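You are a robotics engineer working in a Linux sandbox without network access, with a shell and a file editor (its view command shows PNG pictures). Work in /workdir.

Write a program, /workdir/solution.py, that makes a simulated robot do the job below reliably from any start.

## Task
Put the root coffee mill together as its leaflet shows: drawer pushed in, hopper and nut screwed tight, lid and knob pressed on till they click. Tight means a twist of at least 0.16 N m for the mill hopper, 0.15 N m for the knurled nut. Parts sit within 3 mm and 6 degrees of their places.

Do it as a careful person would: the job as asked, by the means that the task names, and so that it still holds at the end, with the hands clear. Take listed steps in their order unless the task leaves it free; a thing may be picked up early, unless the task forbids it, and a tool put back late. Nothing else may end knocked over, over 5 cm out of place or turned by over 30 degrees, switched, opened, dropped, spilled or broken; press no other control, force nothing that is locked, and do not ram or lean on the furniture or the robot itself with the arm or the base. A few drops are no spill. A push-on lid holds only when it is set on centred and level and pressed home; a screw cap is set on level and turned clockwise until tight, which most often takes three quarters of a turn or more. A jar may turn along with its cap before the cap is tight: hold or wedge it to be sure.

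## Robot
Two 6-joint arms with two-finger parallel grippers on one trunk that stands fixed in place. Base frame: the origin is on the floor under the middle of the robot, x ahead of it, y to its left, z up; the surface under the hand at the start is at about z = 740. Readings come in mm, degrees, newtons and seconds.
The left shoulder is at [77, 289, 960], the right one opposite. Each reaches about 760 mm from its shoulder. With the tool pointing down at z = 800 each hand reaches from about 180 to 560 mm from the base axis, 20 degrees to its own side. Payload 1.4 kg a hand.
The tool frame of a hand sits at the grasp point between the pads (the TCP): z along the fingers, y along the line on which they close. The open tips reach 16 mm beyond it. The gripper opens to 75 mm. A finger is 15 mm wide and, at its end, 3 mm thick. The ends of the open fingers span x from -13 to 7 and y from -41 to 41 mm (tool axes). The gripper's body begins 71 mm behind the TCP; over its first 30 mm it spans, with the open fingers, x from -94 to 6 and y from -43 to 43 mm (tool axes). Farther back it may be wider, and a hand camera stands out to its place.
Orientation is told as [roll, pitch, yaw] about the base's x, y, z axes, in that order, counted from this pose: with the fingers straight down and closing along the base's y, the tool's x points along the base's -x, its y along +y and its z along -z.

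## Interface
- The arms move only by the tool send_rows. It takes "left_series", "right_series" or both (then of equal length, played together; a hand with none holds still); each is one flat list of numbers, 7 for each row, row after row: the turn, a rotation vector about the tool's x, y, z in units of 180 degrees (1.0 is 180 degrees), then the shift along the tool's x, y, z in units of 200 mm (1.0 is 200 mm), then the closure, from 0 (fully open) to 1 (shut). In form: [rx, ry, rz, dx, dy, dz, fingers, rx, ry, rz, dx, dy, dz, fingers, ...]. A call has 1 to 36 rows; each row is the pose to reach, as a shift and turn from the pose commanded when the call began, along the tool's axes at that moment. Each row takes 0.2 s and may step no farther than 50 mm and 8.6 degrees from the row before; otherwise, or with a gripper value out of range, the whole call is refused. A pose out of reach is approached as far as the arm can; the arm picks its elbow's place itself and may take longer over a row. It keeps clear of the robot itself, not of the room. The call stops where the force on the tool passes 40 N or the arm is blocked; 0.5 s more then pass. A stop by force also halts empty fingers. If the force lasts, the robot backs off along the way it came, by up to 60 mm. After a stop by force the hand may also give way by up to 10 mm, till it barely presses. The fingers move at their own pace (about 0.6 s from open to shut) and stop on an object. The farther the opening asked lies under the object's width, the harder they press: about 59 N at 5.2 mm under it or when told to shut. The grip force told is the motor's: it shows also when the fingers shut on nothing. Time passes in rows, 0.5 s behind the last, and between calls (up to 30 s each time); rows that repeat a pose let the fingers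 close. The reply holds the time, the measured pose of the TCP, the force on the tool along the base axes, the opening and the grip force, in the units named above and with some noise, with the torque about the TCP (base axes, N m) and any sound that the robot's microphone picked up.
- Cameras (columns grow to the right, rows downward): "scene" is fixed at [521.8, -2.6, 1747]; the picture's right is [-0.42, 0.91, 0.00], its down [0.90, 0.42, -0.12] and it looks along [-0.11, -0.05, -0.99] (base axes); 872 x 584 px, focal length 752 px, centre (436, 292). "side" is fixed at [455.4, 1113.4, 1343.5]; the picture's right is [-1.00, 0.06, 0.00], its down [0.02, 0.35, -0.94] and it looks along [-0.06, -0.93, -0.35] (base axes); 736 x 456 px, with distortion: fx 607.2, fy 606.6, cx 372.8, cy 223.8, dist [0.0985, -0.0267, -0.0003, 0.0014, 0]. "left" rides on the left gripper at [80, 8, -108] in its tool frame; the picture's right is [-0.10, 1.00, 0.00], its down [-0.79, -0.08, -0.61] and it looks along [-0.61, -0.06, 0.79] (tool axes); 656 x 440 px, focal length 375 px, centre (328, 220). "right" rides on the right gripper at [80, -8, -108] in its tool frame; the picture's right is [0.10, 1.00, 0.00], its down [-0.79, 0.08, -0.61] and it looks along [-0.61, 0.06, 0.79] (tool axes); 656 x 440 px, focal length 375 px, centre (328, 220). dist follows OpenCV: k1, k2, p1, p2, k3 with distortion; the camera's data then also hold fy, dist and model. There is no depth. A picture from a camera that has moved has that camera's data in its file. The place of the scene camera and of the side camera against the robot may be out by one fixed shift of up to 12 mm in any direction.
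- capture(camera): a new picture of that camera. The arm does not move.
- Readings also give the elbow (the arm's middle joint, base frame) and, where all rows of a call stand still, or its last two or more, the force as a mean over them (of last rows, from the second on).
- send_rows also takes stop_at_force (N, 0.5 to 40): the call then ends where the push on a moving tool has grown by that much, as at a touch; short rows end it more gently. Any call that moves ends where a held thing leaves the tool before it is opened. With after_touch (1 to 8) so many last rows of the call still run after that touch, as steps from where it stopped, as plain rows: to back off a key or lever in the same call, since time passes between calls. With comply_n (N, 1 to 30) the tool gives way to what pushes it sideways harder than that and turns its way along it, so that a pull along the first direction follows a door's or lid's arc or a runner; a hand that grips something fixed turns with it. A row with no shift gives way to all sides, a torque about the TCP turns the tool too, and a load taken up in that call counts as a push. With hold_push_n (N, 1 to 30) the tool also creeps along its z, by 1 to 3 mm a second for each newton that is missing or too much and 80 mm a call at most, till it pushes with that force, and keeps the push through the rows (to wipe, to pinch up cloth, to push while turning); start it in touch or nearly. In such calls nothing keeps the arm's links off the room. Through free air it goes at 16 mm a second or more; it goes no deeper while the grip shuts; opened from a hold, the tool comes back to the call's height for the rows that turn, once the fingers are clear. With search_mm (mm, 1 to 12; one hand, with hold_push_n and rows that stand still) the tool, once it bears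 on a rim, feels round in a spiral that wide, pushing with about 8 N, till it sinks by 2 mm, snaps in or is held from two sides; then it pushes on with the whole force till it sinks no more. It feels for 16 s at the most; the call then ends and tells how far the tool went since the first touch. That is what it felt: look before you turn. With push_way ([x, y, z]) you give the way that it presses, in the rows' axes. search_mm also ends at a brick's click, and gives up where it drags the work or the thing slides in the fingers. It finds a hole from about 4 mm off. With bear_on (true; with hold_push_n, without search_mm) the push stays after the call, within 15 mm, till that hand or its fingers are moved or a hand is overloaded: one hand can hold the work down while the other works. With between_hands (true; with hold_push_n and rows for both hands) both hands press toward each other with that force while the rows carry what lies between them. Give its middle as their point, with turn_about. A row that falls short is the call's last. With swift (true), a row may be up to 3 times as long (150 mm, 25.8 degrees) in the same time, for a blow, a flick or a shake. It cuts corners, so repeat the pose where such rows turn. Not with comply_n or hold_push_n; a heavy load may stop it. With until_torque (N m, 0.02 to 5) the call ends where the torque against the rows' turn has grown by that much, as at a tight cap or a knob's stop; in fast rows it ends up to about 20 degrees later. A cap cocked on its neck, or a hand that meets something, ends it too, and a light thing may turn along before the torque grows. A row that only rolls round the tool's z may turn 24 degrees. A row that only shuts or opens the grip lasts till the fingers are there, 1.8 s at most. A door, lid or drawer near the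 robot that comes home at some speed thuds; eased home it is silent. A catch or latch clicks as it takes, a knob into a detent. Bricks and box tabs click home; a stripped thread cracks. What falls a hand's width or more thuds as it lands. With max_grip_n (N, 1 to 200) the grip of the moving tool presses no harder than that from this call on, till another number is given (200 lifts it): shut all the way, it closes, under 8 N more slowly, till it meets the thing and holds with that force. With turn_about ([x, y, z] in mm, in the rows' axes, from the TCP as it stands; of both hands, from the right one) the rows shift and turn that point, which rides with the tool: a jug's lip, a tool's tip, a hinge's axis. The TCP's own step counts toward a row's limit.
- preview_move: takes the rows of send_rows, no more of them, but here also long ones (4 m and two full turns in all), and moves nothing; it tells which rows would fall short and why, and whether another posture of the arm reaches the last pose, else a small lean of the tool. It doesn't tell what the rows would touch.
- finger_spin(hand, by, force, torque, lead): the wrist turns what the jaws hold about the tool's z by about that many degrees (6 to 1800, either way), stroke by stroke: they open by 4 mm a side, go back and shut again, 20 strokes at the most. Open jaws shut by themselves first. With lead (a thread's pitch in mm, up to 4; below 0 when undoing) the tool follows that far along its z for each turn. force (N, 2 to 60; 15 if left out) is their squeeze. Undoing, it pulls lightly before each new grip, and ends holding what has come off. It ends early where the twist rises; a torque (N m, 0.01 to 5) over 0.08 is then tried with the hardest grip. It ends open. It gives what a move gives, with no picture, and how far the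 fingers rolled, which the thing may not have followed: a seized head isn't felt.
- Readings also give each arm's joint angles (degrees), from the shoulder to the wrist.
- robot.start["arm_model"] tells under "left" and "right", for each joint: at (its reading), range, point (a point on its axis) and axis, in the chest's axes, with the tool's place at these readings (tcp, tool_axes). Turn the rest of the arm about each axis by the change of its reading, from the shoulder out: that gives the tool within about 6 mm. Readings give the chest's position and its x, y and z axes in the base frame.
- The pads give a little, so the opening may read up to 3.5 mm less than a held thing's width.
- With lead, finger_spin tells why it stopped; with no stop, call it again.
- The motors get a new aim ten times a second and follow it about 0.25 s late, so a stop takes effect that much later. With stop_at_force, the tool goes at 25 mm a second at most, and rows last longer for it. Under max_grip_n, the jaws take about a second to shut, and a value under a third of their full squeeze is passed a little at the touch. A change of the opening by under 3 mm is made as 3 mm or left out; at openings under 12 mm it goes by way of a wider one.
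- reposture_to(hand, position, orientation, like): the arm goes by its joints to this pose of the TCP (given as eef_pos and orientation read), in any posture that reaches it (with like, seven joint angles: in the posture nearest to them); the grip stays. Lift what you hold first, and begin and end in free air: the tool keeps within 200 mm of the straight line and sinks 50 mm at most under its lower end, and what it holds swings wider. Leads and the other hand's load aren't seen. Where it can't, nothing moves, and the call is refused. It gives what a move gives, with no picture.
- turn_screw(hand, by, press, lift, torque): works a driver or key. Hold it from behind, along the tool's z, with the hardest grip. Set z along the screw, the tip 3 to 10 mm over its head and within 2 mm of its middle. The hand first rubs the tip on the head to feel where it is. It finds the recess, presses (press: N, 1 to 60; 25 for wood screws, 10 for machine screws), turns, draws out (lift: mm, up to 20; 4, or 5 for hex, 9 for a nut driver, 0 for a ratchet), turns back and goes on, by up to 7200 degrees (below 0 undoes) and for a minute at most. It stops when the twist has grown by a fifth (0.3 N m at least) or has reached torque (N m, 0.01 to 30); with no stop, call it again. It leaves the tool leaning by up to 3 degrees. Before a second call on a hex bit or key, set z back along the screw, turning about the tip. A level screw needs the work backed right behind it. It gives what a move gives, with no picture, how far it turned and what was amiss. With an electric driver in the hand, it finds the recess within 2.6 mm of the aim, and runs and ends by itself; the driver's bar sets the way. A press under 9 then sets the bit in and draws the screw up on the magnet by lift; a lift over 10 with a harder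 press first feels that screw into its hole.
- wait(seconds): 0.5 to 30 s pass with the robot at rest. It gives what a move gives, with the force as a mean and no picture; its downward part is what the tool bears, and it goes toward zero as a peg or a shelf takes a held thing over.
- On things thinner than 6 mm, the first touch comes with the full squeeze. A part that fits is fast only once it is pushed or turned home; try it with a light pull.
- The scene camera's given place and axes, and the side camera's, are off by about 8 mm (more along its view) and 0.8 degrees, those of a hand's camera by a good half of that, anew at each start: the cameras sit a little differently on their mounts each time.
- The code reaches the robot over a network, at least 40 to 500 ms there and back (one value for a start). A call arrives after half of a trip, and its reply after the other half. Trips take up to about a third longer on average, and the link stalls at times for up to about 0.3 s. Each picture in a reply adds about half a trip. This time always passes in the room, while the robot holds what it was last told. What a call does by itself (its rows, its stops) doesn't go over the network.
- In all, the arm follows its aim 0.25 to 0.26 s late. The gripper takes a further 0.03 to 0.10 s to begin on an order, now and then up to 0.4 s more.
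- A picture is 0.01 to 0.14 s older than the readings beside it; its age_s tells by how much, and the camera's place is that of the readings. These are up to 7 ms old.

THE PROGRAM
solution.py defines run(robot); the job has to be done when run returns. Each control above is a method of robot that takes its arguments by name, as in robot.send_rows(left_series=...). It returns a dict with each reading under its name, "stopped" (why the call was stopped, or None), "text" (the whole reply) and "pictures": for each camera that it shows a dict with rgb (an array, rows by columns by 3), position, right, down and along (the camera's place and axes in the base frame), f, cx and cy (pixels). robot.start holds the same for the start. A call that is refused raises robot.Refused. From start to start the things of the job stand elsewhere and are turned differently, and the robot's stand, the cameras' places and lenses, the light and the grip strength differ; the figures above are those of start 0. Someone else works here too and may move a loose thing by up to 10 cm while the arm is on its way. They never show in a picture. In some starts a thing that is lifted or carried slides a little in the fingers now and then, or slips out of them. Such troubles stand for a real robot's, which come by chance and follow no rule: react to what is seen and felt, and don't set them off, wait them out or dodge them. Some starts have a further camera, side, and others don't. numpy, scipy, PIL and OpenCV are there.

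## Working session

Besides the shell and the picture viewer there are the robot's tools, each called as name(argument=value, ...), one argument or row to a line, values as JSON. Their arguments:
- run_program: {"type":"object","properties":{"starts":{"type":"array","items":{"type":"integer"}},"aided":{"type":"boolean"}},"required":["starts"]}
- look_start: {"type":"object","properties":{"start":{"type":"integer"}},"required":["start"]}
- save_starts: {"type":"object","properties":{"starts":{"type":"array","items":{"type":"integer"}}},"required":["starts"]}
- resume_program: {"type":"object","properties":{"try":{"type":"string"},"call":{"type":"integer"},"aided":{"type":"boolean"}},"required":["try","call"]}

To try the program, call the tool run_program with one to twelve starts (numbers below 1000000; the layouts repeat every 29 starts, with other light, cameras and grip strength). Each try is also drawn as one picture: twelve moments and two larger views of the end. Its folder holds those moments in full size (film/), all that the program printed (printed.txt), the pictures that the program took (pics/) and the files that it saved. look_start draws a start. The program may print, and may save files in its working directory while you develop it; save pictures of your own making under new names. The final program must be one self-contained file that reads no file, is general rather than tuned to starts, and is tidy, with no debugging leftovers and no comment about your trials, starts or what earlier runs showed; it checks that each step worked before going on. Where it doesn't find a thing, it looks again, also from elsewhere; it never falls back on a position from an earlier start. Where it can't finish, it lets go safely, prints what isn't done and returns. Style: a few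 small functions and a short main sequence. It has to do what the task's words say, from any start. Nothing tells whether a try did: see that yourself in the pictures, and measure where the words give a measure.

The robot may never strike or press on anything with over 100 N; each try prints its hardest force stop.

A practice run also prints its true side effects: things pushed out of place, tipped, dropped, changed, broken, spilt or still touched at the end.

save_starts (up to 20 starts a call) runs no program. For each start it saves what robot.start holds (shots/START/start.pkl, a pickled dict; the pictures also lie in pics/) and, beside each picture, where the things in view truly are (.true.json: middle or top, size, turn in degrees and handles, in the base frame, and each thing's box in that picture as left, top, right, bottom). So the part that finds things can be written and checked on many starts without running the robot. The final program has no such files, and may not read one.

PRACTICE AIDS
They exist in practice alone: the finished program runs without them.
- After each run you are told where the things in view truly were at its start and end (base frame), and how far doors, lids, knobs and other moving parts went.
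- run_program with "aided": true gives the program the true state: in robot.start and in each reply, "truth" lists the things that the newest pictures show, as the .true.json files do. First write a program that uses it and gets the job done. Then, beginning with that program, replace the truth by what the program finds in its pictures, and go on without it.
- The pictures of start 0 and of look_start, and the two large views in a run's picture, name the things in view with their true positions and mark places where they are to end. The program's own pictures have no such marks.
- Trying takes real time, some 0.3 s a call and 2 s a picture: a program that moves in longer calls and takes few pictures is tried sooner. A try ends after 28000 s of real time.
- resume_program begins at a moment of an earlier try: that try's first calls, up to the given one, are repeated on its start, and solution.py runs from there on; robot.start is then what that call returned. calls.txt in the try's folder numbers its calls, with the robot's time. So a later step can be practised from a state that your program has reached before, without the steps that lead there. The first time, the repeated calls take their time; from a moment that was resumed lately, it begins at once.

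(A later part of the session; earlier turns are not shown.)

```bash
cd /workdir; cat src/5_bench.py
```

```text
# ---------------------------------------------------------------- what is where

KEYED = ('drawer', 'crank')    # the other parts are round
PERIOD = {'drawer': 360, 'crank': 360, 'spindle': 90}    # the spindle stands in a square block
MILL_FROM_ABOVE = BODY[:1] + LUGS + BODY[1:]
MILL_BLOCK = [BODY[0], Box('wood', (-50, 50), (-50, 50), (0, 80)), BODY[-1], *LUGS]
CRANK_WALL = [Box('iron', (10, 74), (-6.2, 6.2), (-153, 1)), *SHAPES['crank']]
SPINDLE_IN_BLOCK = BLOCK + [Round('steel', (30, 105), (5, 4))]
# How parts can come to lie, as (roll, dip).
STANCES = {'drawer': [(0, 0), (90, 0), (180, 0), (-90, 0), (0, -90)], 'crank': [(0, 0), (90, 0), (180, 13), (-90, 0)],
           'spindle': [(0, 0), (0, 95), (0, 78)], 'spacer': [(0, 0), (0, 45), (0, 90)]}
# Where the parts belong, in the mill's frame.
HOMES = {'drawer': shift(19, 0, 11.2), 'spindle': shift(z=64.2), 'burr': shift(z=80), 'hopper': shift(z=80),
         'lid': shift(z=125), 'spacer': shift(z=142.7), 'crank': upright(0, 0, 152.8, 90), 'nut': shift(z=161),
         'knob': shift(0, PIN, 160.5)}


def yaws(period=360, step=15):
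    return spin('z', np.arange(0, period or 1, step))


def stances(name):
    """All ways in which a part can lie on the table."""
    turns = []
    for roll, dip in STANCES.get(name, [(0, dip) for dip in range(0, 181, 30)]):
        count = 18 if name in KEYED or name == 'spindle' and dip else max(1, round(14 * np.sin(np.radians(dip))))
        turns.append(yaws(360, 360 / count) @ spin('x', roll) @ spin('y', dip))
    return np.concatenate(turns)


def tumbling(name, pose, place, turn):
    """Freedom of a part that may tip over on the table, in its own axes."""
    follow = np.eye(6)
    follow[:3] = np.c_[pose[:3, :3].T, -np.radians(np.cross(np.eye(3), middle_of(SHAPES[name]))).T]
    return follow @ spread(place, place, place / 3, turn, turn, turn if name in KEYED else 0.01) @ follow.T


def on_table(name, pose, place, turn):
    """Freedom of a part on the table."""
    if stands(pose):
        return spread(place, place, 0.2, 0.1, 0.1, turn if name in PERIOD else 0.01)
    return tumbling(name, pose, place, turn)


def centre(name, pose):
    return apply(pose, [middle_of(SHAPES[name])])[0]


def find_mill(views):
    """Its drawer side is the one toward the robot."""
    for view in views:
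        for score, mill in search(view, MILL_FROM_ABOVE, (480, 0), 560, yaws(180))[:1]:
            if score > 0.3:
                return mill if mill[:2, 0] @ mill[:2, 3] < 0 else mill @ spin('z', 180)
    raise Trouble('the mill was not found')


def find_leaflet(view, mill):
    """The big bright sheet that leans back behind the mill."""
    light = cv2.GaussianBlur(np.log(view.rgb.mean(2) + 6), (0, 0), 1)
    bright = (light > np.median(light[view.colours()['table'] > 0.8]) + 0.35).astype(np.float32)
    bright = cv2.GaussianBlur(bright, (0, 0), 3) - 0.4
    sheet = np.array([(0, y, z) for y in range(-200, 201, 25) for z in range(10, 320, 30)])
    border = np.array([(0, y, -14) for y in range(-200, 201, 10)]
                      + [(0, y, z) for y in (-224, 224) for z in range(10, 320, 15)])
    best = mill @ shift(-200)
    for step, count in ((20, 12), (5, 3)):
        offsets = step * np.arange(-count, count + 1)
        x, y, yaw = (grid.ravel() for grid in np.meshgrid(offsets, offsets, step * np.arange(-4, 5) / 4))
        poses = best @ shift(x, y) @ spin('z', yaw)
        inside, outside = (view.sample(bright, view.pixels(apply(poses @ LEAFLET_LEAN, points))).mean(1)
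                           for points in (sheet, border))
        best = poses[np.argmax(inside - 0.5 * outside)]
    return best @ LEAFLET_LEAN


class Bench:
    """Poses of the mill, of its parts and of what stands around them. Doubtful parts have to be sought."""

    def __init__(self, overview, mill):
        self.overview, self.mill, self.leaflet = overview, mill, find_leaflet(overview, mill)
        self.loose, self.fitted, self.doubtful, self.block, self.guard = {}, {}, set(), None, None

    def put(self, name, pose):
        """Notes a part on the table; a standing spindle is in its block."""
        self.loose[name] = upright(*pose[:2, 3], yaw=yaw_of(pose)) if stands(pose) else pose
        if name == 'spindle' and stands(pose):
            self.block, self.loose[name] = self.loose[name], self.loose[name] @ shift(z=2)
        self.doubtful.discard(name)

    def stayed(self, name, before):
        """Whether a loose part still has about this pose. One that has moved may also have tipped over."""
        moved = difference(self.loose[name], before)
        if norm(moved[:3]) > 12 and name != 'spindle':
            self.doubtful.add(name)
        return norm(moved[:3]) <= 12 and abs(wrap(moved[5], PERIOD.get(name, 360))) < 15

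    def home(self, name):
        """Where a part belongs now: the crank follows the spindle's square, and the knob the crank's pin."""
        home = self.mill @ HOMES[name]
        if name == 'crank' and 'spindle' in self.fitted:
            return upright(*home[:3, 3], yaw_of(self.fitted['spindle']))
        if name == 'knob' and 'crank' in self.fitted:
            return upright(*apply(self.fitted['crank'], [(PIN, 0, 22)])[0, :2], home[2, 3])
        return home

    def things(self, without=()):
        """(shape, pose) of everything that is known, by name."""
        things = {name: (SHAPES[name], pose) for name, pose in {**self.loose, **self.fitted}.items()}
        things.update(mill=(BODY + LUGS, self.mill), leaflet=(LEAFLET, self.leaflet), trunk=(TRUNK, TRUNK_POSE))
        if self.block is not None:
            things['block'] = BLOCK, self.block
        if self.guard is not None:
            things['guard'] = SHUT_HAND, self.guard.pose
        return {name: thing for name, thing in things.items() if name not in without}

    def assembly(self, names):
        """The mill with these fitted parts as one shape."""
        return BODY + [Placed(SHAPES[name], inv(self.mill) @ self.fitted[name]) for name in names]

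    def about_axis(self, angle):
        """A turn about the spindle."""
        return self.mill @ spin('z', angle) @ inv(self.mill)

    def distances(self, points, without=()):
        """Each thing's name with how far the points are from it; what lies under an overhang counts as solid."""
        flat = points.reshape(-1, 3)
        for name, (shape, pose) in self.things(without).items():
            shape = MILL_BLOCK if name == 'mill' else CRANK_WALL if name == 'crank' and name in self.fitted else shape
            corners = apply(pose, corners_of(shape))
            near = np.flatnonzero(flat[:, 2] < corners[:, 2].max() + 44)
            near = near[((flat[near] > corners.min(0) - 44) & (flat[near] < corners.max(0) + 44)).all(1)]
            local, distance = apply(inv(pose), flat[near]), np.full(len(flat), 60.0)
            distance[near] = np.min([distance[near]] + [solid.distance(local) for solid in shape], 0)
            yield name, distance.reshape(points.shape[:-1])

    def room(self, poses, hand, without=()):
        """Spare room between the hand at these TCP poses and each thing; the fingertips may touch the table."""
        (local, needed), points = hand, apply(poses, hand[0])
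        room = {name: (distance - needed).min(-1) for name, distance in self.distances(points, without)}
        return {**room, 'table': (points[..., 2] - TABLE - needed)[..., local[:, 2] < 0].min(-1)}

    def bare_spots(self):
        """Places on the table around the mill, each with the radius that is bare there."""
        steps = np.arange(-400, 401, 4.0)
        grid = np.dstack([*np.meshgrid(self.mill[0, 3] + steps, self.mill[1, 3] + steps), np.full((201, 201), TABLE)])
        table = self.overview.sample(self.overview.colours()['table'], self.overview.pixels(grid))
        bare = cv2.morphologyEx((table > 0.4).astype(np.uint8), cv2.MORPH_CLOSE, np.ones((3, 3)))
        radius = 4 * cv2.distanceTransform(np.pad(bare, 1), cv2.DIST_L2, 3)[1:-1, 1:-1]
        return grid[::6, ::6].reshape(-1, 3), radius[::6, ::6].ravel()

    def claimed(self, view, without=()):
        """The pixels of the things whose place is sure."""
        image = np.zeros_like(view.blind)
        for shape, pose in self.things([*without, *self.doubtful, 'trunk', 'leaflet']).values():
            paint(view, shape, pose, image)
        return image

    def survey(self, view, names):
        """Looks for these parts standing on the table; the likeliest finds claim their pixels first."""
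        self.doubtful.update(names)
        claimed = self.claimed(view, ['block'] * ('spindle' in names))
        shapes = {name: SPINDLE_IN_BLOCK if name == 'spindle' else SHAPES[name] for name in names}
        finds = [(score, name, pose) for name, shape in shapes.items()
                 for score, pose in search(view, shape, self.mill[:2, 3], 440, yaws(PERIOD.get(name)), claimed)]
        for score, name, pose in sorted(finds, key=first, reverse=True):
            drawn = np.zeros_like(claimed)
            paint(view, shapes[name], pose, drawn)
            if score > 0.45 and name in self.doubtful and (claimed[drawn > 0] > 0).mean() < 0.4:
                claimed |= drawn
                self.put(name, pose)

    def sightings(self, view, name, near, radius):
        """Poses in which a view may show a doubtful part, however it lies."""
        found = search(view, SHAPES[name], near, radius, stances(name), self.claimed(view))
        return [pose for score, pose in found if score > 0.3 and self.is_free(centre(name, pose))][:2]

    def is_free(self, place):
        """Whether no other thing whose place is sure takes up a place."""
        return all(distance[0] > (20 if thing == 'trunk' else 0)
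                   for thing, distance in self.distances(place[None], [*self.doubtful, 'leaflet']))
```

```bash
cd /workdir; cat src/6_plan.py
```

```text
# ---------------------------------------------------------------- choosing grips and ways

# Leans of the hand as (pitch about its closing line, tilt of that line).
LEANS = np.array([(pitch, 0) for pitch in np.arange(-30, 61, 7.5)])
FINE_LEANS = np.array([(pitch, tilt) for pitch in np.arange(-35, 63, 2.5) for tilt in (-12, 0, 12)])
TIPPINGS = np.array([spin('x', roll) @ spin('y', dip) for roll in range(-45, 46, 15) for dip in range(-95, 96, 5)])
CAPS, FIRST_STROKE = ('hopper', 'nut'), 45
DRAWER_GRIP_STOP = shift(29, 0, 1.8)    # this far from its home the fingers have to let the drawer go
ARRIVAL = {'spindle': 100, 'knob': 194}    # heights at which parts arrive over their homes, if not over the spindle
OVER_SPINDLE = 184
FINGERTIP = shift(-8, 0, 13)
IN_THE_WAY, DETOUR = 8.0, 2.5


@dataclass(frozen=True)
class Hold:
    """Where the fingertips take a part: height over its base, width there, place along its x, and headings."""
    tip: float
    width: float
    x: float = 0.0
    headings: tuple = (0,)
    fits: bool = True    # whether the part can be fitted with this hold, or only moved

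    @property
    def opening(self):
        return min(self.width + 14, 75)

    def tools(self, leans):
        """TCP poses in the part's frame, for each lean toward each heading."""
        pitch, tilt = np.repeat(leans, len(self.headings), 0).T
        tip = self.tip + self.width / 2 * abs(np.sin(np.radians(tilt)))
        corner = np.where(pitch < -10, -8.5, 6), 0, np.where(pitch < -10, 13.5, 16)
        ahead = np.where(pitch < -10, -3, 5 - pitch / 9)
        return (shift(self.x, 0, tip) @ spin('z', np.tile(self.headings, len(leans))) @ spin('x', tilt) @ shift(-ahead)
                @ spin('y', -pitch) @ DOWN @ inv(shift(*corner)))


HOLDS = {'drawer': [Hold(10, 58, 28.7, (0, 180)), Hold(25.5, 6, 28.7, (90, 270)), Hold(18, 4, -47, (90, 270), False),
                    Hold(16, 50, -33, (0, 180), False)],
         'spindle': [Hold(55, 12)], 'burr': [Hold(7, 38)], 'hopper': [Hold(22, 58), Hold(35, 58, fits=False)],
         'lid': [Hold(10.5, 26)], 'spacer': [Hold(1.5, 22)], 'nut': [Hold(3.5, 25)], 'knob': [Hold(11, 24)],
         'crank': [Hold(1, 20, 0, (0, 180)), Hold(9.5, 6, 65.5, (90, 270), False)]}
WAISTS = {'drawer': slice(4), 'spindle': slice(2, 3), 'crank': slice(4, 5)}    # solids to take when they lie


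def grips(name, pose, leans):
    """Holds with their TCP poses in the part's frame. A part that lies is taken across its level axes."""
    if stands(pose):
        return [(hold, hold.tools(leans)) for hold in HOLDS[name]]
    found, waist = [], SHAPES[name][WAISTS.get(name, slice(None))]
    for axis in (1, 2):
        frame = inv(pose) @ upright(*apply(pose, [middle_of(waist)])[0, :2], yaw=bearing(pose[:3, axis]) - 90)
        _, across, up = apply(inv(frame), corners_of(waist)).T
        if abs(pose[2, axis]) < 0.35 and np.ptp(corners_of(SHAPES[name])[:, axis]) < 62:
            headings = range(0, 360, 15 if name not in KEYED and tilt_of(pose) > 165 else 180)
            hold = Hold(max(up.mean() - 6, up.max() - 25, 1.5), np.ptp(across), 0, tuple(headings), name == 'spindle')
            found.append((hold, frame @ hold.tools(leans[leans[:, 1] == 0])))
    return found


def twins(name, step=15):
    """The turns that leave a standing part as it was."""
    return yaws(None if name in KEYED else 360, step)


@dataclass
class Carry:
    """A way to take a part and put it down: the TCP pose in the part's frame, and the part's goal."""
    cost: float = np.inf
    name: str = ''
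    arm: Arm = None
    hold: Hold = None
    tool: np.ndarray = None
    goal: np.ndarray = None
    fits: bool = False    # whether the goal is on the mill


@dataclass
class Stroke:
    """A way to turn a cap: the TCP pose in the frame of its home where a stroke begins, and the angle."""
    cost: float
    arm: Arm
    tool: np.ndarray
    angle: float


def cheapest(options):
    return min(options, key=lambda option: option.cost, default=Carry())


class Planner:
    """Rates grips and ways by the arms' reach and the room around the hand."""

    def __init__(self, bench, arms):
        self.bench, self.arms = bench, arms

    def nearest_arm(self, place):
        return min(self.arms, key=lambda arm: norm(place[:2] - SHOULDER[arm.side][:2]))

    def rate(self, arm, poses, gap, way, without):
        """Cost of TCP poses and of a straight way from them."""
        poses = np.array([shift(*share * np.array(way)) @ poses for share in np.linspace(0, 1, int(norm(way) / 45) + 2)])
        q = arm.joints_for(poses)
        reach, q = room_to_limits(q).min(0), q[0]
        cost = ((q[..., 4] / 70) ** 2 + (q[..., 5] / 110) ** 2 + 4 * np.maximum(1 - reach / 24, 0) ** 2
                + np.maximum(80 - q[..., 2], 0) / 40 + arm.reluctance(poses[0]) + np.where(reach < 3, np.inf, 0))
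        for thing, room in self.bench.room(poses[:, reach >= 3], hand_points(gap, arm.mount), without).items():
            room = room.min(0) + 5 * (thing == 'leaflet')
            cramped = 2 * np.maximum(1 - room / 8, 0) ** 2
            if thing in self.bench.loose and thing != 'spindle':
                cost[reach >= 3] += np.where(room < 0, IN_THE_WAY, cramped)
            else:
                cramped *= (room < 0) | (thing not in self.bench.fitted)
                cost[reach >= 3] += np.where(room < -8, np.inf, cramped + 1.5 * np.maximum(-2 - room, 0) ** 2)
        return cost

    def rate_held(self, name, arm, hold, poses, way=(0, 0, 3)):
        """Cost of holding a part with the TCP at these poses; a steep hand sees and works best."""
        pitch, tilt = np.degrees(np.arcsin(np.clip([-poses[..., 2, 0], poses[..., 2, 1]], -1, 1)))
        return self.rate(arm, poses, hold.opening, way, [name]) + (pitch / 35) ** 2 + (pitch < -1) + (tilt / 24) ** 2

    def seats(self, name):
        """Poses in which a part can be fitted, and the way to where it arrives."""
        home = self.bench.home(name)
        if name == 'drawer':
            return (home @ DRAWER_GRIP_STOP)[None], 60 * home[:3, 0]
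        way = (ARRIVAL.get(name, OVER_SPINDLE) + TABLE - home[2, 3]) * UP
        return home @ (yaws(360, 90) if name == 'crank' else twins(name)), way

    def rate_seating(self, name, arm, hold, tools):
        """For each grip, the cost of its best seat and that seat. A cap is turned at once."""
        seats, way = self.seats(name)
        cost = self.rate_held(name, arm, hold, seats @ tools[:, None], way)
        cost = np.mean([np.roll(cost, turn, 1) for turn in range(FIRST_STROKE // 15 + 1 if name in CAPS else 1)], 0)
        return cost.min(1), seats[cost.argmin(1)]

    def seatings(self, name):
        """For each arm and hold that can fit a standing part: the TCP poses in its frame, and their costs."""
        options = [(arm, hold, hold.tools(LEANS)) for arm in self.arms for hold in HOLDS[name] if hold.fits]
        return [(*option, self.rate_seating(name, *option)[0]) for option in options]

    def after_detour(self, name):
        """About what fitting a part costs if it is first set down at a handy place."""
        return min(cost.min() for *_, cost in self.seatings(name)) + 2 * DETOUR

    def takings(self, name, leans, step=15):
        """For each arm and hold, the TCP poses in the part's frame that can take it, and their costs."""
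        pose = self.bench.loose[name]
        turns = twins(name, step) if stands(pose) else np.eye(4)[None]
        way = (22 if name == 'spindle' and stands(pose) else 3) * UP
        for hold, tools in grips(name, pose, leans):
            for arm in self.arms:
                cost = np.vstack([self.rate_held(name, arm, hold, pose @ turns @ some[:, None], way)
                                  for some in np.array_split(tools, len(tools) // 20 + 1)])
                cost += 15 * abs((pose @ tools)[:, 2, 1:2])
                order = np.argsort(cost.min(1))[:np.isfinite(cost.min(1)).sum()]
                if len(order):
                    yield arm, hold, (turns[cost.argmin(1)] @ tools)[order], cost.min(1)[order]

    def direct(self, name):
        """The best carry from the table to the seat."""
        best = Carry()
        for arm, hold, tools, taking in self.takings(name, LEANS):
            if hold.fits:
                seating, seats = self.rate_seating(name, arm, hold, tools)
                k = np.argmin(taking + seating)
                best = cheapest([best, Carry(taking[k] + seating[k], name, arm, hold, tools[k], seats[k], True)])
        return best

    def free_spots(self, name, keep_free):
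        """Bare places on the table for a part, the handiest first."""
        bench, shape = self.bench, SHAPES[name]
        size = norm(corners_of(shape) - middle_of(shape), axis=1).max()
        spots, bare = bench.bare_spots()
        around = spots[:, None] + circle(size, 5, count=8)[:, :3]
        room = np.min([distance.min(1) for _, distance in bench.distances(around, [name])], 0)
        free = norm(spots[:, None, :2] - keep_free[:, :2], axis=2).min(1, initial=1e3)
        spots = spots[(bare > size + 8) & (room > 16) & (free > size + 15)]
        reach = np.min([norm(spots[:, :2] - SHOULDER[arm.side][:2], axis=1) for arm in self.arms], 0)
        order = np.argsort(abs(reach - 380) + 0.5 * norm(spots - bench.loose[name][:3, 3], axis=1))
        return spots[order[::len(order) // 50 + 1]]

    def rate_later(self, name, poses, seatings):
        """Cost of the way to the seat from where a part would stand, turned in each of the yaws."""
        costs = [self.rate_held(name, arm, hold, poses @ tools[cost < 30, None], 3 * UP) + cost[cost < 30, None]
                 for arm, hold, tools, cost in seatings]
        return np.vstack(costs).min(0 if name in KEYED else None, initial=30)

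    def rate_lying(self, poses):
        """A guess of the work that is left with a part put down like this: it is best taken leaning toward its foot."""
        hands = shift_by(poses[..., :3, 3]) @ spin('z', bearing(poses[..., :2, 2])) @ spin('y', 30) @ DOWN
        reach = np.max([room_to_limits(arm.joints_for(hands)) for arm in self.arms], 0)
        return np.where(stands(poses), 0, 8 + np.clip(6 - reach / 5, 0, 10)) + tilt_of(poses) / 5

    def tipped(self, name, tools):
        """For each grip, the turns in which the hand can put a part down: as it lies, and most nearly upright."""
        pose = self.bench.loose[name]
        if stands(pose):
            return np.tile(np.eye(4), (len(tools), 1, 1, 1))
        level = spin('z', 90 - bearing((pose @ tools)[:, :2, 1])) @ pose
        turns = TIPPINGS @ level[:, None]
        pitch = np.degrees(np.arctan2(-(turns @ tools[:, None])[..., 2, 0], -(turns @ tools[:, None])[..., 2, 2]))
        roll = np.degrees(np.arcsin(abs(TIPPINGS[:, 2, 1])))
        best = [(tilt_of(turns) + roll / 2 + 999 * ((pitch < low) | (pitch > high))).argmin(1)
                for low, high in ((-36, 60), (-26, 46), (-16, 36))] * (name != 'spindle')
        return np.stack([level] + [turns[np.arange(len(tools)), k] for k in best], 1)

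    def aside(self, name, keep_free):
        """The best carry to a bare spot, counting the later way from there to the seat."""
        shape, lies, best = SHAPES[name], not stands(self.bench.loose[name]), Carry()
        takings = [(arm, hold, tools[keep], cost[keep], self.tipped(name, tools[keep]))
                   for arm, hold, tools, cost in self.takings(name, FINE_LEANS, 4)
                   for keep in [slice(None, None, len(tools) // 16 + 1) if lies else slice(12)]]
        seatings = [] if lies else self.seatings(name)
        for count, spot in enumerate(self.free_spots(name, keep_free) if takings else ()):
            later = 0 if lies else self.rate_later(name, resting(shape, spot, yaws()), seatings)
            for arm, hold, tools, taking, turns in takings:
                goals = resting(shape, spot, yaws() @ turns[:, :, None])
                cost = (taking[:, None, None] + self.rate_held(name, arm, hold, goals @ tools[:, None, None])
                        + DETOUR + later + lies * self.rate_lying(goals))
                k = np.unravel_index(cost.argmin(), cost.shape)
                best = cheapest([best, Carry(cost[k], name, arm, hold, tools[k[0]], goals[k])])
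            if count > 10 and best.cost < count:
                break
        return best

    def blockers(self, carry):
        """The loose parts in the way of a carry, and the points near the table that it needs free."""
        bench, hand = self.bench, hand_points(carry.hold.opening, carry.arm.mount)
        way = self.seats(carry.name)[1] if carry.fits else 3 * UP
        poses = np.array([bench.loose[carry.name], carry.goal, shift(*way / 2) @ carry.goal, shift(*way) @ carry.goal])
        room, points = bench.room(poses @ carry.tool, hand), np.vstack(apply(poses @ carry.tool, hand[0]))
        return {thing for thing in bench.loose if room[thing].min() < 0}, points[points[:, 2] < TABLE + 60]

    def hemmed_in(self, name):
        """Whether a loose part will be hard to take once the mill is built up, and harder than now."""
        bench, costs = self.bench, []
        loose, fitted = bench.loose, bench.fitted
        if name == 'spindle' or name in bench.doubtful or norm((loose[name] - bench.mill)[:2, 3]) > 150:
            return False
        earlier = list(HOMES)[:min(list(HOMES).index(name), 6)]
        for bench.fitted in ({thing: bench.home(thing) for thing in earlier}, fitted):
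            bench.loose = {thing: loose[thing] for thing in (name, 'spindle') if thing not in bench.fitted}
            costs.append(min((cost[0] for *_, cost in self.takings(name, FINE_LEANS, 4)), default=np.inf))
        bench.loose = loose
        return costs[0] > max(costs[1] + 1, 7)

    def next_carry(self, name):
        """What to move next so that a part gets to its seat: the part itself, or what is in its way."""
        bench, keep_free = self.bench, np.zeros((0, 3))
        if name == 'drawer':
            keep_free = apply(bench.mill, [(x, y, 12) for x in range(55, 170, 10) for y in range(-30, 31, 10)])
        in_front = {thing for thing, room in bench.distances(keep_free) if thing in bench.loose and (room < 8).any()}
        early = next(filter(self.hemmed_in, list(bench.loose)), None) if name == 'spindle' else None
        carry, waiting = self.aside(early, keep_free) if early else self.direct(name), [early or name]
        if carry.cost > self.after_detour(name) and not early and not (name == 'spindle' and stands(bench.loose[name])):
            carry = cheapest([carry, self.aside(name, keep_free)])
        while carry.cost < np.inf:
            blockers, points = self.blockers(carry)
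            blockers = (blockers | (in_front if carry.fits else set())) - {'spindle', *waiting}
            if not blockers:
                return carry
            waiting.append(min(blockers))
            keep_free = np.vstack([keep_free, points])
            carry = self.aside(waiting[-1], keep_free)
        raise Trouble(f'there is no way to take the {waiting[-1]}')

    def regrip(self, name):
        """The best way to take hold of a part again that sits on the mill."""
        pose = self.bench.fitted[name]
        goals, hold = upright(*pose[:3, 3], yaw_of(pose)) @ twins(name), HOLDS[name][0]
        tools, options = hold.tools(LEANS), []
        for arm in self.arms:
            cost = self.rate_held(name, arm, hold, goals @ tools[:, None], 25 * UP)
            tool, goal = np.unravel_index(cost.argmin(), cost.shape)
            options.append(Carry(cost.min(), name, arm, hold, tools[tool], goals[goal], True))
        if cheapest(options).cost == np.inf:
            raise Trouble(f'there is no way to take the {name} again')
        return cheapest(options)

    def drawer_push(self):
        """The arm and the TCP pose with which open fingertips touch the shut drawer beside its knob."""
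        mill = self.bench.mill
        pitch, turn = (grid.ravel() for grid in np.meshgrid(range(30, 61, 5), (0, -15, 15)))
        tools = mill @ upright(50.5, 0, 30, 180 + turn) @ spin('y', -pitch) @ DOWN @ inv(FINGERTIP)
        cost = np.array([self.rate(arm, tools, 30, 32 * mill[:3, 0], ['drawer']) + abs(turn) / 5 for arm in self.arms])
        if cost.min() == np.inf:
            raise Trouble('there is no way to push the drawer')
        arm, tool = np.unravel_index(cost.argmin(), cost.shape)
        return self.arms[arm], tools[tool]

    def rate_turning(self, name):
        """TCP poses in the frame of a cap's home by lean and heading, and their cost for each arm."""
        hold = HOLDS[name][0]
        tools = yaws() @ hold.tools(LEANS[LEANS[:, 0] >= 0])[:, None]
        poses = self.bench.home(name) @ tools
        return tools, np.array([self.rate_held(name, arm, hold, poses, 20 * UP) for arm in self.arms])

    def widest_stroke(self, tools, cost):
        steps = np.arange(2, 9)
        along = np.array([np.roll(cost, step, -1) for step in range(steps[-1] + 1)])
        total = np.array([(along[:step + 1].mean(0) + along[:step + 1].max(0)) / 2 + 30 / step for step in steps])
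        step, arm, lean, heading = np.unravel_index(total.argmin(), total.shape)
        return Stroke(total.min(), self.arms[arm], tools[lean, heading], 15 * steps[step])

    def stroke(self, name):
        stroke = self.widest_stroke(*self.rate_turning(name))
        if stroke.cost == np.inf:
            raise Trouble(f'there is no way to turn the {name}')
        return stroke

    def crank_stop(self):
        """A stroke for the nut, and a pose in which the other hand's shut fingers stand in the crank's way."""
        bench, (tools, turning) = self.bench, self.rate_turning('nut')
        place, turn, pitch = (grid.ravel() for grid in np.meshgrid(range(0, 360, 12), (-25, 0, 25), (60, 72, 84)))
        places = upright(*bench.fitted['crank'][:3, 3], yaw_of(bench.fitted['crank']) + place)
        stops = [places @ upright(60, aside, 13, 180 + turn) @ spin('y', -pitch) @ DOWN for aside in (10, -20)]
        costs = np.array([self.rate(arm, stops[0], 0, 30 * UP, ['crank']) + abs(turn) / 15 for arm in self.arms])
        costs[:, abs(wrap(place + 9)) < 30] = np.inf
        points = apply(bench.home('nut') @ tools, hand_points(HOLDS['nut'][0].opening, self.arms[0].mount)[0])
        best = Stroke(np.inf, None, None, 0), None
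        for other, stop in np.argwhere(costs < 7):
            local = np.vstack([apply(inv(poses[stop]), points.reshape(-1, 3)) for poses in stops])
            room = np.min([solid.distance(local) for solid in SHUT_HAND], 0).reshape(2, *points.shape[:3]).min((0, 3))
            cost = turning + costs[other, stop] + np.where(room < 12, np.inf, 4 * np.maximum(1 - room / 30, 0))
            cost[other] = np.inf
            best = min(best, (self.widest_stroke(tools, cost), stops[0][stop]), key=lambda option: option[0].cost)
        if best[1] is None:
            raise Trouble('there is no way to hold the crank')
        return best

    def handy_crank_direction(self):
        """The direction of the crank, from the leaflet's, in which the knob is best pressed on."""
        bench, crank, costs = self.bench, self.bench.fitted['crank'], {}
        for angle in range(-180, 180, 15):
            bench.fitted['crank'] = bench.about_axis(angle) @ bench.mill @ HOMES['crank']
            costs[angle] = min(self.direct('knob').cost, self.after_detour('knob')) + abs(angle) / 150
        bench.fitted['crank'] = crank
        return min(costs, key=costs.get)

    def headroom(self, arm, pose, least):
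        """How high the hand has to be over a pose to stay well clear of the mill from there on up."""
        heights, bench = least + np.arange(0, 120, 10), self.bench
        room = bench.room(shift(z=heights) @ pose, hand_points(arm.gap, arm.mount))
        cramped = np.min([room[thing] for thing in ('mill', *bench.fitted)], 0) < 12
        return heights[cramped].max(initial=least - 10) + 10

    def route(self, arm, goal, load):
        """Joint path up, across and down to a pose, as low as leaves room; load are the held part's points."""
        points, needed = hand_points(arm.gap, arm.mount)
        hand = np.vstack([points, load]), np.r_[needed, np.ones(len(load))]
        ends, best = (arm.pose, goal), (-np.inf, None)
        for level, elbow in product(max(end[2, 3] for end in ends) + np.arange(0, 281, 20), (38, 0)):
            up, down = (arm.raised(end, np.linspace(0, level - end[2, 3], 6), elbow) for end in ends)
            path = np.vstack([up[1:-1], np.linspace(up[-1], down[-1], 30), down[-2::-1]])
            poses = arm.pose_at(np.vstack([arm.q, path]))
            room = np.min([*self.bench.room(poses, hand).values(), apply(poses, hand[0])[..., 2].min(1) - TABLE - 30], 0)
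            gone = np.r_[0, np.cumsum(step_sizes(poses) @ (1, 2))]
            wanted = np.minimum(np.minimum(room[0] + 0.12 * gone, room[-1] + 0.12 * (gone[-1] - gone)), 18)
            best = max(best, ((room - wanted).min(), path), key=first)
            if best[0] > -2:
                break
        return best[1]

    def viewpoint(self, arm, target, distance, without=(), side=0):
        """The steepest pose from which the hand camera has a free view of a point, turned by about side."""
        heading = bearing(target - SHOULDER[arm.side])
        turn, pitch, far = (grid.ravel() for grid in np.meshgrid(range(-60, 61, 15), range(-20, 60, 5), (1, 1.3, 1.6)))
        poses = spin('z', heading + turn) @ spin('y', -pitch) @ DOWN
        aimed = apply(poses @ arm.mount, far[:, None, None] * distance * np.array([0, -0.2, 1]))[:, 0]
        poses = shift_by(target - aimed) @ poses
        room = np.min(list(self.bench.room(poses, hand_points(arm.gap, arm.mount)).values()), 0)
        q = arm.joints_for(poses)
        good = (room > 22) & (room_to_limits(q) > 5) & (poses[:, 2, 3] > TABLE + 70)
        cost = abs(pitch) / 30 + abs(turn - side) / 30 + 2 * far + np.maximum(50 - q[:, 2], 0) / 15
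        cost += arm.reluctance(poses)
        around = target + circle(15, 0, count=8)[:, :3]
        covered = [hidden(around, eye, self.bench.things(without).values()).mean()
                   for eye in (poses[good] @ arm.mount)[:, :3, 3]]
        if not covered:
            raise Trouble(f'the {arm.side} hand cannot look there')
        return poses[good][np.argmin(cost[good] + 8 * np.array(covered))]
```

```bash
cd /workdir; cat src/7_hands.py
```

```text
# ---------------------------------------------------------------- looking, taking and carrying

PARK = {'left': np.array([75.0, -10, 95, 80, 0, 0]), 'right': np.array([-75.0, -10, 95, 80, 0, 0])}
FIXED = spread(0.05, 0.05, 0.05, 0.05, 0.05, 0.05)
FIRM_GRIP, SLID_GRIP = spread(1, 0.5, 1, 0.4, 1.3, 0.4), spread(3, 0.7, 3, 1, 5, 1.5)
ON_MILL = {'drawer': spread(4, 0.5, 0.5, 0.1, 0.1, 0.5), 'crank': spread(0.4, 0.4, 2, 1, 3, 3),
           'spindle': spread(0.5, 0.5, 3, 1, 1, 3), 'knob': spread(2, 2, 3, 1, 1, 0.01)}


def merit(found):
    return (found.support - 0.3) * found.count


class Hands:
    """Both arms at the bench; one works while the other is parked."""

    def __init__(self, robot):
        self.robot, self.arms = robot, [Arm(robot, side) for side in SHOULDER]
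        for arm in self.arms:
            arm.calibrate_camera()
            arm.follow([arm.raised(arm.pose, [1070 - arm.pose[2, 3]])[0], PARK[arm.side]], speed=40)
        self.arm, self.clicked = self.arms[0], set()
        self.held = self.carry = self.gripped = self.in_hand = self.origin = None
        overview = self.overview()
        self.bench = Bench(overview, find_mill([overview] + [View(robot.start['pictures'][side]) for side in SHOULDER]))
        self.planner = Planner(self.bench, self.arms)
        self.bench.survey(overview, list(SHAPES))
        for arm in self.arms:
            self.align(arm)

    def travel(self, goal):
        load = apply(self.in_hand, corners_of(SHAPES[self.held])) if self.held else np.zeros((0, 3))
        self.arm.follow(self.planner.route(self.arm, goal, load))

    def park(self):
        if abs(self.arm.q - PARK[self.arm.side]).max() > 8:
            self.travel(self.arm.pose_at(PARK[self.arm.side]))

    def use(self, arm):
        if arm is not self.arm and self.arm is not self.bench.guard:
            self.park()
        self.arm = arm

    def withdraw(self):
        """Parks the working arm, then the one that stands guard."""
        if self.bench.guard:
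            self.use(self.bench.guard)
            self.bench.guard = None
        self.park()
        for arm in self.arms:
            if arm.closure > 0.9:
                arm.set_gap(40)

    def overview(self):
        return View(self.robot.capture(camera='scene')['pictures']['scene'])

    def survey(self):
        """Finds the standing parts anew with the scene camera."""
        bench = self.bench
        self.withdraw()
        bench.overview = self.overview()
        standing = {name: pose for name, pose in bench.loose.items() if stands(pose) and name not in bench.doubtful}
        bench.doubtful.update(bench.loose)
        bench.survey(bench.overview, standing)
        for name, before in standing.items():
            bench.stayed(name, before)

    def look_at(self, target, distance, without=(), side=0):
        """A view of a point with the hand camera; the mill, where it shows, corrects the arm's errors."""
        self.travel(self.planner.viewpoint(self.arm, target, distance, without, side))
        view = self.arm.look()
        self.see_mill(view, unsure=without)
        return view

    def align(self, arm):
        """Lets an arm learn its errors from two views of the mill."""
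        bench, seen = self.bench, 0
        self.use(arm)
        for distance, side in ((300, 0), (200, 0), (300, 30), (200, -30), (250, 60)):
            self.travel(self.planner.viewpoint(arm, bench.mill[:3, 3] + 60 * UP, distance, ['mill'], side))
            view = arm.look()
            for _, guess in search(view, MILL_FROM_ABOVE, bench.mill[:2, 3], 90, yaws(180))[:1]:
                seen += self.see_mill(view, guess @ spin('z', -90 * round(yaw_of(inv(bench.mill) @ guess) / 90)))
            if seen == 2:
                return
        raise Trouble(f'the {arm.side} camera does not see the mill')

    def in_view(self, without):
        """What may hide things from the camera."""
        held = [(SHAPES[self.held], self.arm.pose @ self.in_hand)] if self.held else []
        return held + list(self.bench.things([*without, 'trunk', 'leaflet']).values())

    def see_mill(self, view, guess=None, unsure=()):
        """Corrects the arm's errors by the mill and those of its parts whose place is sure."""
        bench, turning = self.bench, ['knob'] if self.held == 'knob' else ['crank', 'knob']
        sure = [name for name in bench.fitted if name not in (*unsure, *turning)]
        others = self.in_view(['mill', *sure])
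        return self.arm.observe(view, bench.assembly(sure), bench.mill, FIXED, others, guess) is not None

    def see_fitted(self, name, view=None):
        """Measures a part on the mill; tells whether it is seen there. The crank may have swung a little."""
        arm, bench = self.arm, self.bench
        if view is None:
            view = arm.look()
            self.see_mill(view, unsure=[name])
        shape, pose, others = SHAPES[name], bench.fitted[name], self.in_view([name])
        if name == 'crank':
            level = upright(*pose[:3, 3], yaw_of(pose))
            turned = [level @ spin('z', turn) @ spin('y', dip) for turn in range(-12, 13, 3) for dip in (-7, 0, 7)]
            pose = max(turned, key=lambda option: confirmed(view, shape, option, others))
        pose = arm.observe(view, shape, pose, ON_MILL.get(name, spread(0.6, 0.6, 3, 1, 1, 0.01)), others)
        if pose is not None:
            bench.fitted[name] = pose
        return pose is not None

    def see_crank(self):
        """Finds with the scene camera how far the crank is turned from the leaflet's direction."""
        bench, riders = self.bench, [name for name in ('crank', 'knob') if name in self.bench.fitted]
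        self.withdraw()
        view, axis = self.overview(), shift_by(bench.home('crank')[:3, 3])
        mill = bench.assembly([name for name in bench.fitted if name not in riders])
        view.pose = bench.mill @ inv(fit(view, mill, bench.mill, spread(2, 2, 1, 0.3, 0.3, 1.5)).pose) @ view.pose
        shape = [Placed(SHAPES[name], inv(HOMES['crank']) @ HOMES[name]) for name in riders]
        others = self.in_view(riders)
        guesses, colours = axis @ yaws(360, 2), view.colours()
        bar = view.pixels(apply(guesses, [(x, y, 7) for x in range(30, 60, 2) for y in (-3, 0, 3)]))
        iron = view.sample(colours['iron'] + colours['dark'], bar).mean(1)
        scores = iron * [confirmed(view, shape, pose, others) for pose in guesses]
        found = max((fit(view, shape, pose, spread(1, 1, 1, 0.5, 2, 2), others)
                     for pose in guesses[np.argsort(-scores)[:3]]), key=merit)
        if found.support < 0.2:
            raise Trouble('the crank is not seen')
        for name in riders:
            bench.fitted[name] = axis @ spin('z', yaw_of(found.pose)) if name == 'crank' else bench.home(name)
        return wrap(yaw_of(found.pose) - yaw_of(bench.mill @ HOMES['crank']))

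    def see_part(self, name, view, radius=0):
        """Measures where a loose part is, seeking it first within the radius; tells whether it is there."""
        bench = self.bench
        shape, pose, colours = SHAPES[name], bench.loose[name], SHAPES[name]
        in_block = name == 'spindle' and stands(pose)
        if in_block:
            shape, pose, colours = BLOCK + [Placed(shape, shift(z=2))], bench.block, SPINDLE_IN_BLOCK
        others = self.in_view([name, 'block'] if in_block else [name])
        if radius:
            turns = yaws(PERIOD.get(name) if stands(pose) else 360) @ pose
            found = search(view, colours, apply(pose, [middle_of(colours)])[0], radius, turns)
            if not found or found[0][0] < 0.3:
                return False
            more = range(-45, 45, 15) if in_block else (0, 180) if len(turns) > 1 else ()
            guesses = resting(colours, apply(found[0][1], [middle_of(colours)])[0],
                              np.array([pose] + [spin('z', turn) @ found[0][1] for turn in more]))
            pose = max((fit(view, shape, guess, on_table(name, guess, 4, 6), others) for guess in guesses), key=merit).pose
        elif len(edges_in_view(view, shape, pose, others)) < 40:
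            return True
        pose = self.arm.observe(view, shape, pose, on_table(name, pose, 3, 3), others)
        if pose is not None:
            bench.put(name, pose)
        return pose is not None

    def inspect(self, name):
        """Looks at a loose part from near; tells whether it is about where it was thought to be."""
        bench, before = self.bench, self.bench.loose[name]
        seen = self.see_part(name, self.look_at(centre(name, before) * (1, 1, 0) + (TABLE + 12) * UP, 190, [name]), 40)
        if not seen:
            self.survey()
            if bench.stayed(name, before):
                bench.doubtful.add(name)
        return seen and bench.stayed(name, before)

    def examine(self, name, guess):
        """Tells from two sides how a doubtful part lies near a guess; True if it is there."""
        bench, shape, place = self.bench, SHAPES[name], centre(name, guess)
        bench.loose[name], options = guess, None
        self.use(self.planner.nearest_arm(place))
        self.arm.set_gap(75)
        for side in (-30, 30):
            view = self.look_at(place, 190, [name], side)
            if options is None:
                found = bench.sightings(view, name, place, 40)
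                if not found:
                    return False
                place = centre(name, found[0])
                guesses = [likeness(view, shape, pose, 10) for pose in resting(shape, place, stances(name))]
                options = [(0, pose, 0) for _, pose in sorted(guesses, key=first, reverse=True)[:24]]
            others, tried, options = self.in_view([name]), options, []
            for score, pose, _ in tried:
                found = fit(view, shape, pose, tumbling(name, pose, 3, 9 if side < 0 else 3), others)
                level = centre(name, resting(shape, place, found.pose))[2]
                pose = resting(shape, view.on_level(view.pixels(centre(name, found.pose)[None]), level)[0], found.pose)
                options.append((score + merit(found) * (1.15 if stands(pose) else 1), pose, found.support))
            options = sorted(options, key=first, reverse=True)[:10]
        _, pose, support = options[0]
        if support < 0.22 or support + likeness(view, shape, pose, 2)[0] < 0.7:
            return False
        bench.put(name, upright(*pose[:3, 3], yaw_of(bench.block)) if name == 'spindle' and stands(pose) else pose)
        return True

    def sweep(self, name):
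        """Where a doubtful part may be: in the scene picture, at its last place, or as the hand cameras see the table."""
        bench, last = self.bench, self.bench.loose.get(name)
        self.withdraw()
        bench.overview = self.overview()
        if last is not None:
            yield from bench.sightings(bench.overview, name, last[:2, 3], 130)
            yield last
        yield from bench.sightings(bench.overview, name, bench.mill[:2, 3], 440)
        for place in apply(bench.mill, circle(170, 0, count=6)[:, :3]):
            self.use(self.planner.nearest_arm(place))
            yield from bench.sightings(self.look_at(place, 300), name, place, 150)

    def seek(self, name):
        """Looks for a part on the table; tells whether it is found."""
        if not any(self.examine(name, guess) for guess in self.sweep(name)):
            self.bench.loose.pop(name, None)
        return name in self.bench.loose

    def clear_doubts(self, needed):
        """Seeks the parts that have fallen or were moved, and the needed one if it has not been seen."""
        bench = self.bench
        for name in sorted(bench.doubtful & {needed, *bench.loose}):
            self.seek(name)
        if needed in bench.doubtful:
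            raise Trouble(f'the {needed} was not found')

    def fit_held(self, view, in_hand, slack):
        """Fits the held part; slack is how it may have moved, in tool axes."""
        follow = to_vector(inv(in_hand) @ np.array([from_vector(step) for step in np.eye(6)]) @ in_hand).T
        follow[5] *= self.held in KEYED
        doubt = follow @ slack @ follow.T + FIXED
        return fit(view, SHAPES[self.held], self.arm.pose @ in_hand, doubt, self.in_view([])[1:])

    def see_held(self, view):
        """Measures how the part sits in the fingers, where it may have slid or tipped."""
        found, slid = (self.fit_held(view, self.gripped, slack) for slack in (FIRM_GRIP, SLID_GRIP))
        if max(found.support, slid.support) < 0.45:
            drops = np.arange(3, min(corners_of(SHAPES[self.held])[:, 2].max() - self.carry.hold.tip, 45), 6)
            guesses = [shift(z=10) @ spin('y', tip) @ shift(z=-10) @ self.gripped @ shift(z=-drop)
                       for drop in drops for tip in (-10, 0, 10)]
            slid = max([slid] + [self.fit_held(view, guess, SLID_GRIP) for guess in guesses], key=lambda f: f.support)
        if slid.support > max(found.support + max(0.06, 0.8 / np.sqrt(slid.count + 1)), 0.36):
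            found, self.gripped = slid, inv(self.arm.pose) @ slid.pose
        if found.support < 0.27:
            raise Trouble(f'the {self.held} has shifted in the fingers')
        self.in_hand = inv(self.arm.pose) @ found.pose

    def grip(self, name, hold, force=200):
        self.arm.set_gap(0, max_grip_n=force)
        if abs(self.arm.gap - hold.width + 1.5) > 4:
            raise Trouble(f'the fingers missed the {name}')

    def hold(self, carry, pose):
        """Shuts the fingers on a part that is at this pose."""
        self.in_hand = self.gripped = inv(self.arm.pose) @ pose
        self.grip(carry.name, carry.hold)
        self.held, self.carry = carry.name, carry

    def take(self, carry):
        """Picks a part up from the table; tells whether it was still there."""
        arm, bench, name = self.arm, self.bench, carry.name
        arm.set_gap(carry.hold.opening)
        tool = bench.loose[name] @ carry.tool
        above = np.clip(apply(bench.loose[name], corners_of(SHAPES[name]))[:, 2].max() - tool[2, 3] + 23, 20, 30)
        clear = self.planner.headroom(arm, tool, above)
        self.travel(arm.pose_at(arm.raised(tool, [clear], 0)[0]))
        if clear > above:
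            self.see_mill(arm.look())
            arm.lift(above, tool)
        for approach in (arm.move, lambda goal: arm.settle(goal, (1.5, 1.5, 1.5))):
            view = arm.look()
            self.see_mill(view)
            if not self.see_part(name, view):
                arm.lift(clear, tool)
                return False
            approach(bench.loose[name] @ carry.tool)
        bench.doubtful.add(name)
        self.hold(carry, bench.loose[name])
        self.origin = bench.loose.pop(name)
        bench.doubtful.remove(name)
        tool = arm.pose
        for _ in range(3):
            missing = self.origin[2, 3] + 25 - (arm.pose @ self.in_hand)[2, 3]
            if missing > 7:
                arm.lift((arm.pose - tool)[2, 3] + missing, tool)
                if carry.fits:
                    self.see_held(arm.look())
        if clear > above:
            arm.lift(clear, tool)
        return True

    def carry_to(self, goal):
        self.travel(goal @ inv(self.in_hand))

    def locate(self):
        """Measures the held part against the mill and gives its pose in the mill's frame."""
        view = self.arm.look()
        self.see_mill(view)
        self.see_held(view)
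        return inv(self.bench.mill) @ self.arm.pose @ self.in_hand

    def line_up(self, goal, within):
        """Brings the held part to a pose at the mill, by sight."""
        for _ in range(6):
            self.locate()
            if self.arm.is_at(goal, within, self.in_hand):
                break
            self.arm.move(goal, self.in_hand)

    def release(self):
        """Opens the fingers and tells where the part was left."""
        pose = self.arm.pose @ self.in_hand
        self.arm.relax()
        self.arm.set_gap(self.carry.hold.opening)
        self.held = None
        return pose

    def put_down(self, goal):
        """Leaves the held part on the table; if it was not upright, it has to be sought again."""
        name, arm, bench = self.held, self.arm, self.bench
        self.carry_to(shift(z=20) @ goal)
        with suppress(Trouble):
            arm.follow(arm.raised(goal @ inv(self.in_hand), np.linspace(16, -2, 5), 0), speed=8, free=False)
        bench.put(name, self.release())
        if tilt_of(goal) > 1 or not stands(self.origin):
            bench.doubtful.add(name)
        arm.lift(25)

    def back_off(self, height):
        """Lifts the hand; where it hangs on something, it first draws its camera away from the mill."""
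        arm = self.arm
        try:
            arm.lift(height)
        except Trouble:
            away = ((arm.pose @ arm.mount) - self.bench.mill)[:3, 3] * (1, 1, 0)
            arm.follow([arm.joints_for(shift_by(20 * away / norm(away)) @ arm.pose).clip(JOINT_LOW, JOINT_HIGH)], 8)
            arm.lift(height)

    def recover(self):
        """Puts back what is still held, withdraws and looks anew."""
        arm, bench, name = self.arm, self.bench, self.held
        pose = arm.pose @ self.in_hand if name else None
        if name and arm.gap > 2:
            local = inv(bench.mill) @ pose
            if name == 'drawer' and local[0, 3] < 105 and abs(local[1, 3]) < 20 and local[2, 3] < 30:
                arm.move(shift(*(108 - local[0, 3]) * bench.mill[:3, 0]) @ arm.pose)
            self.back_off(max(ARRIVAL.get(name, OVER_SPINDLE) - local[2, 3], 5) if norm(local[:2, 3]) < 80 else 25)
            goals = self.origin @ twins(name if stands(self.origin) else 'drawer')
            cost = self.planner.rate_held(name, arm, self.carry.hold, goals @ inv(self.in_hand))
            self.put_down(goals[cost.argmin()])
        else:
            self.held = None
            arm.set_gap(max(min(arm.gap + 14, 75), 75 * (1 - arm.closure)))
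            self.back_off(self.planner.headroom(arm, arm.pose, 30))
        if name:
            bench.loose.setdefault(name, resting(SHAPES[name], centre(name, pose), pose))
            bench.doubtful.add(name)
        self.survey()
```

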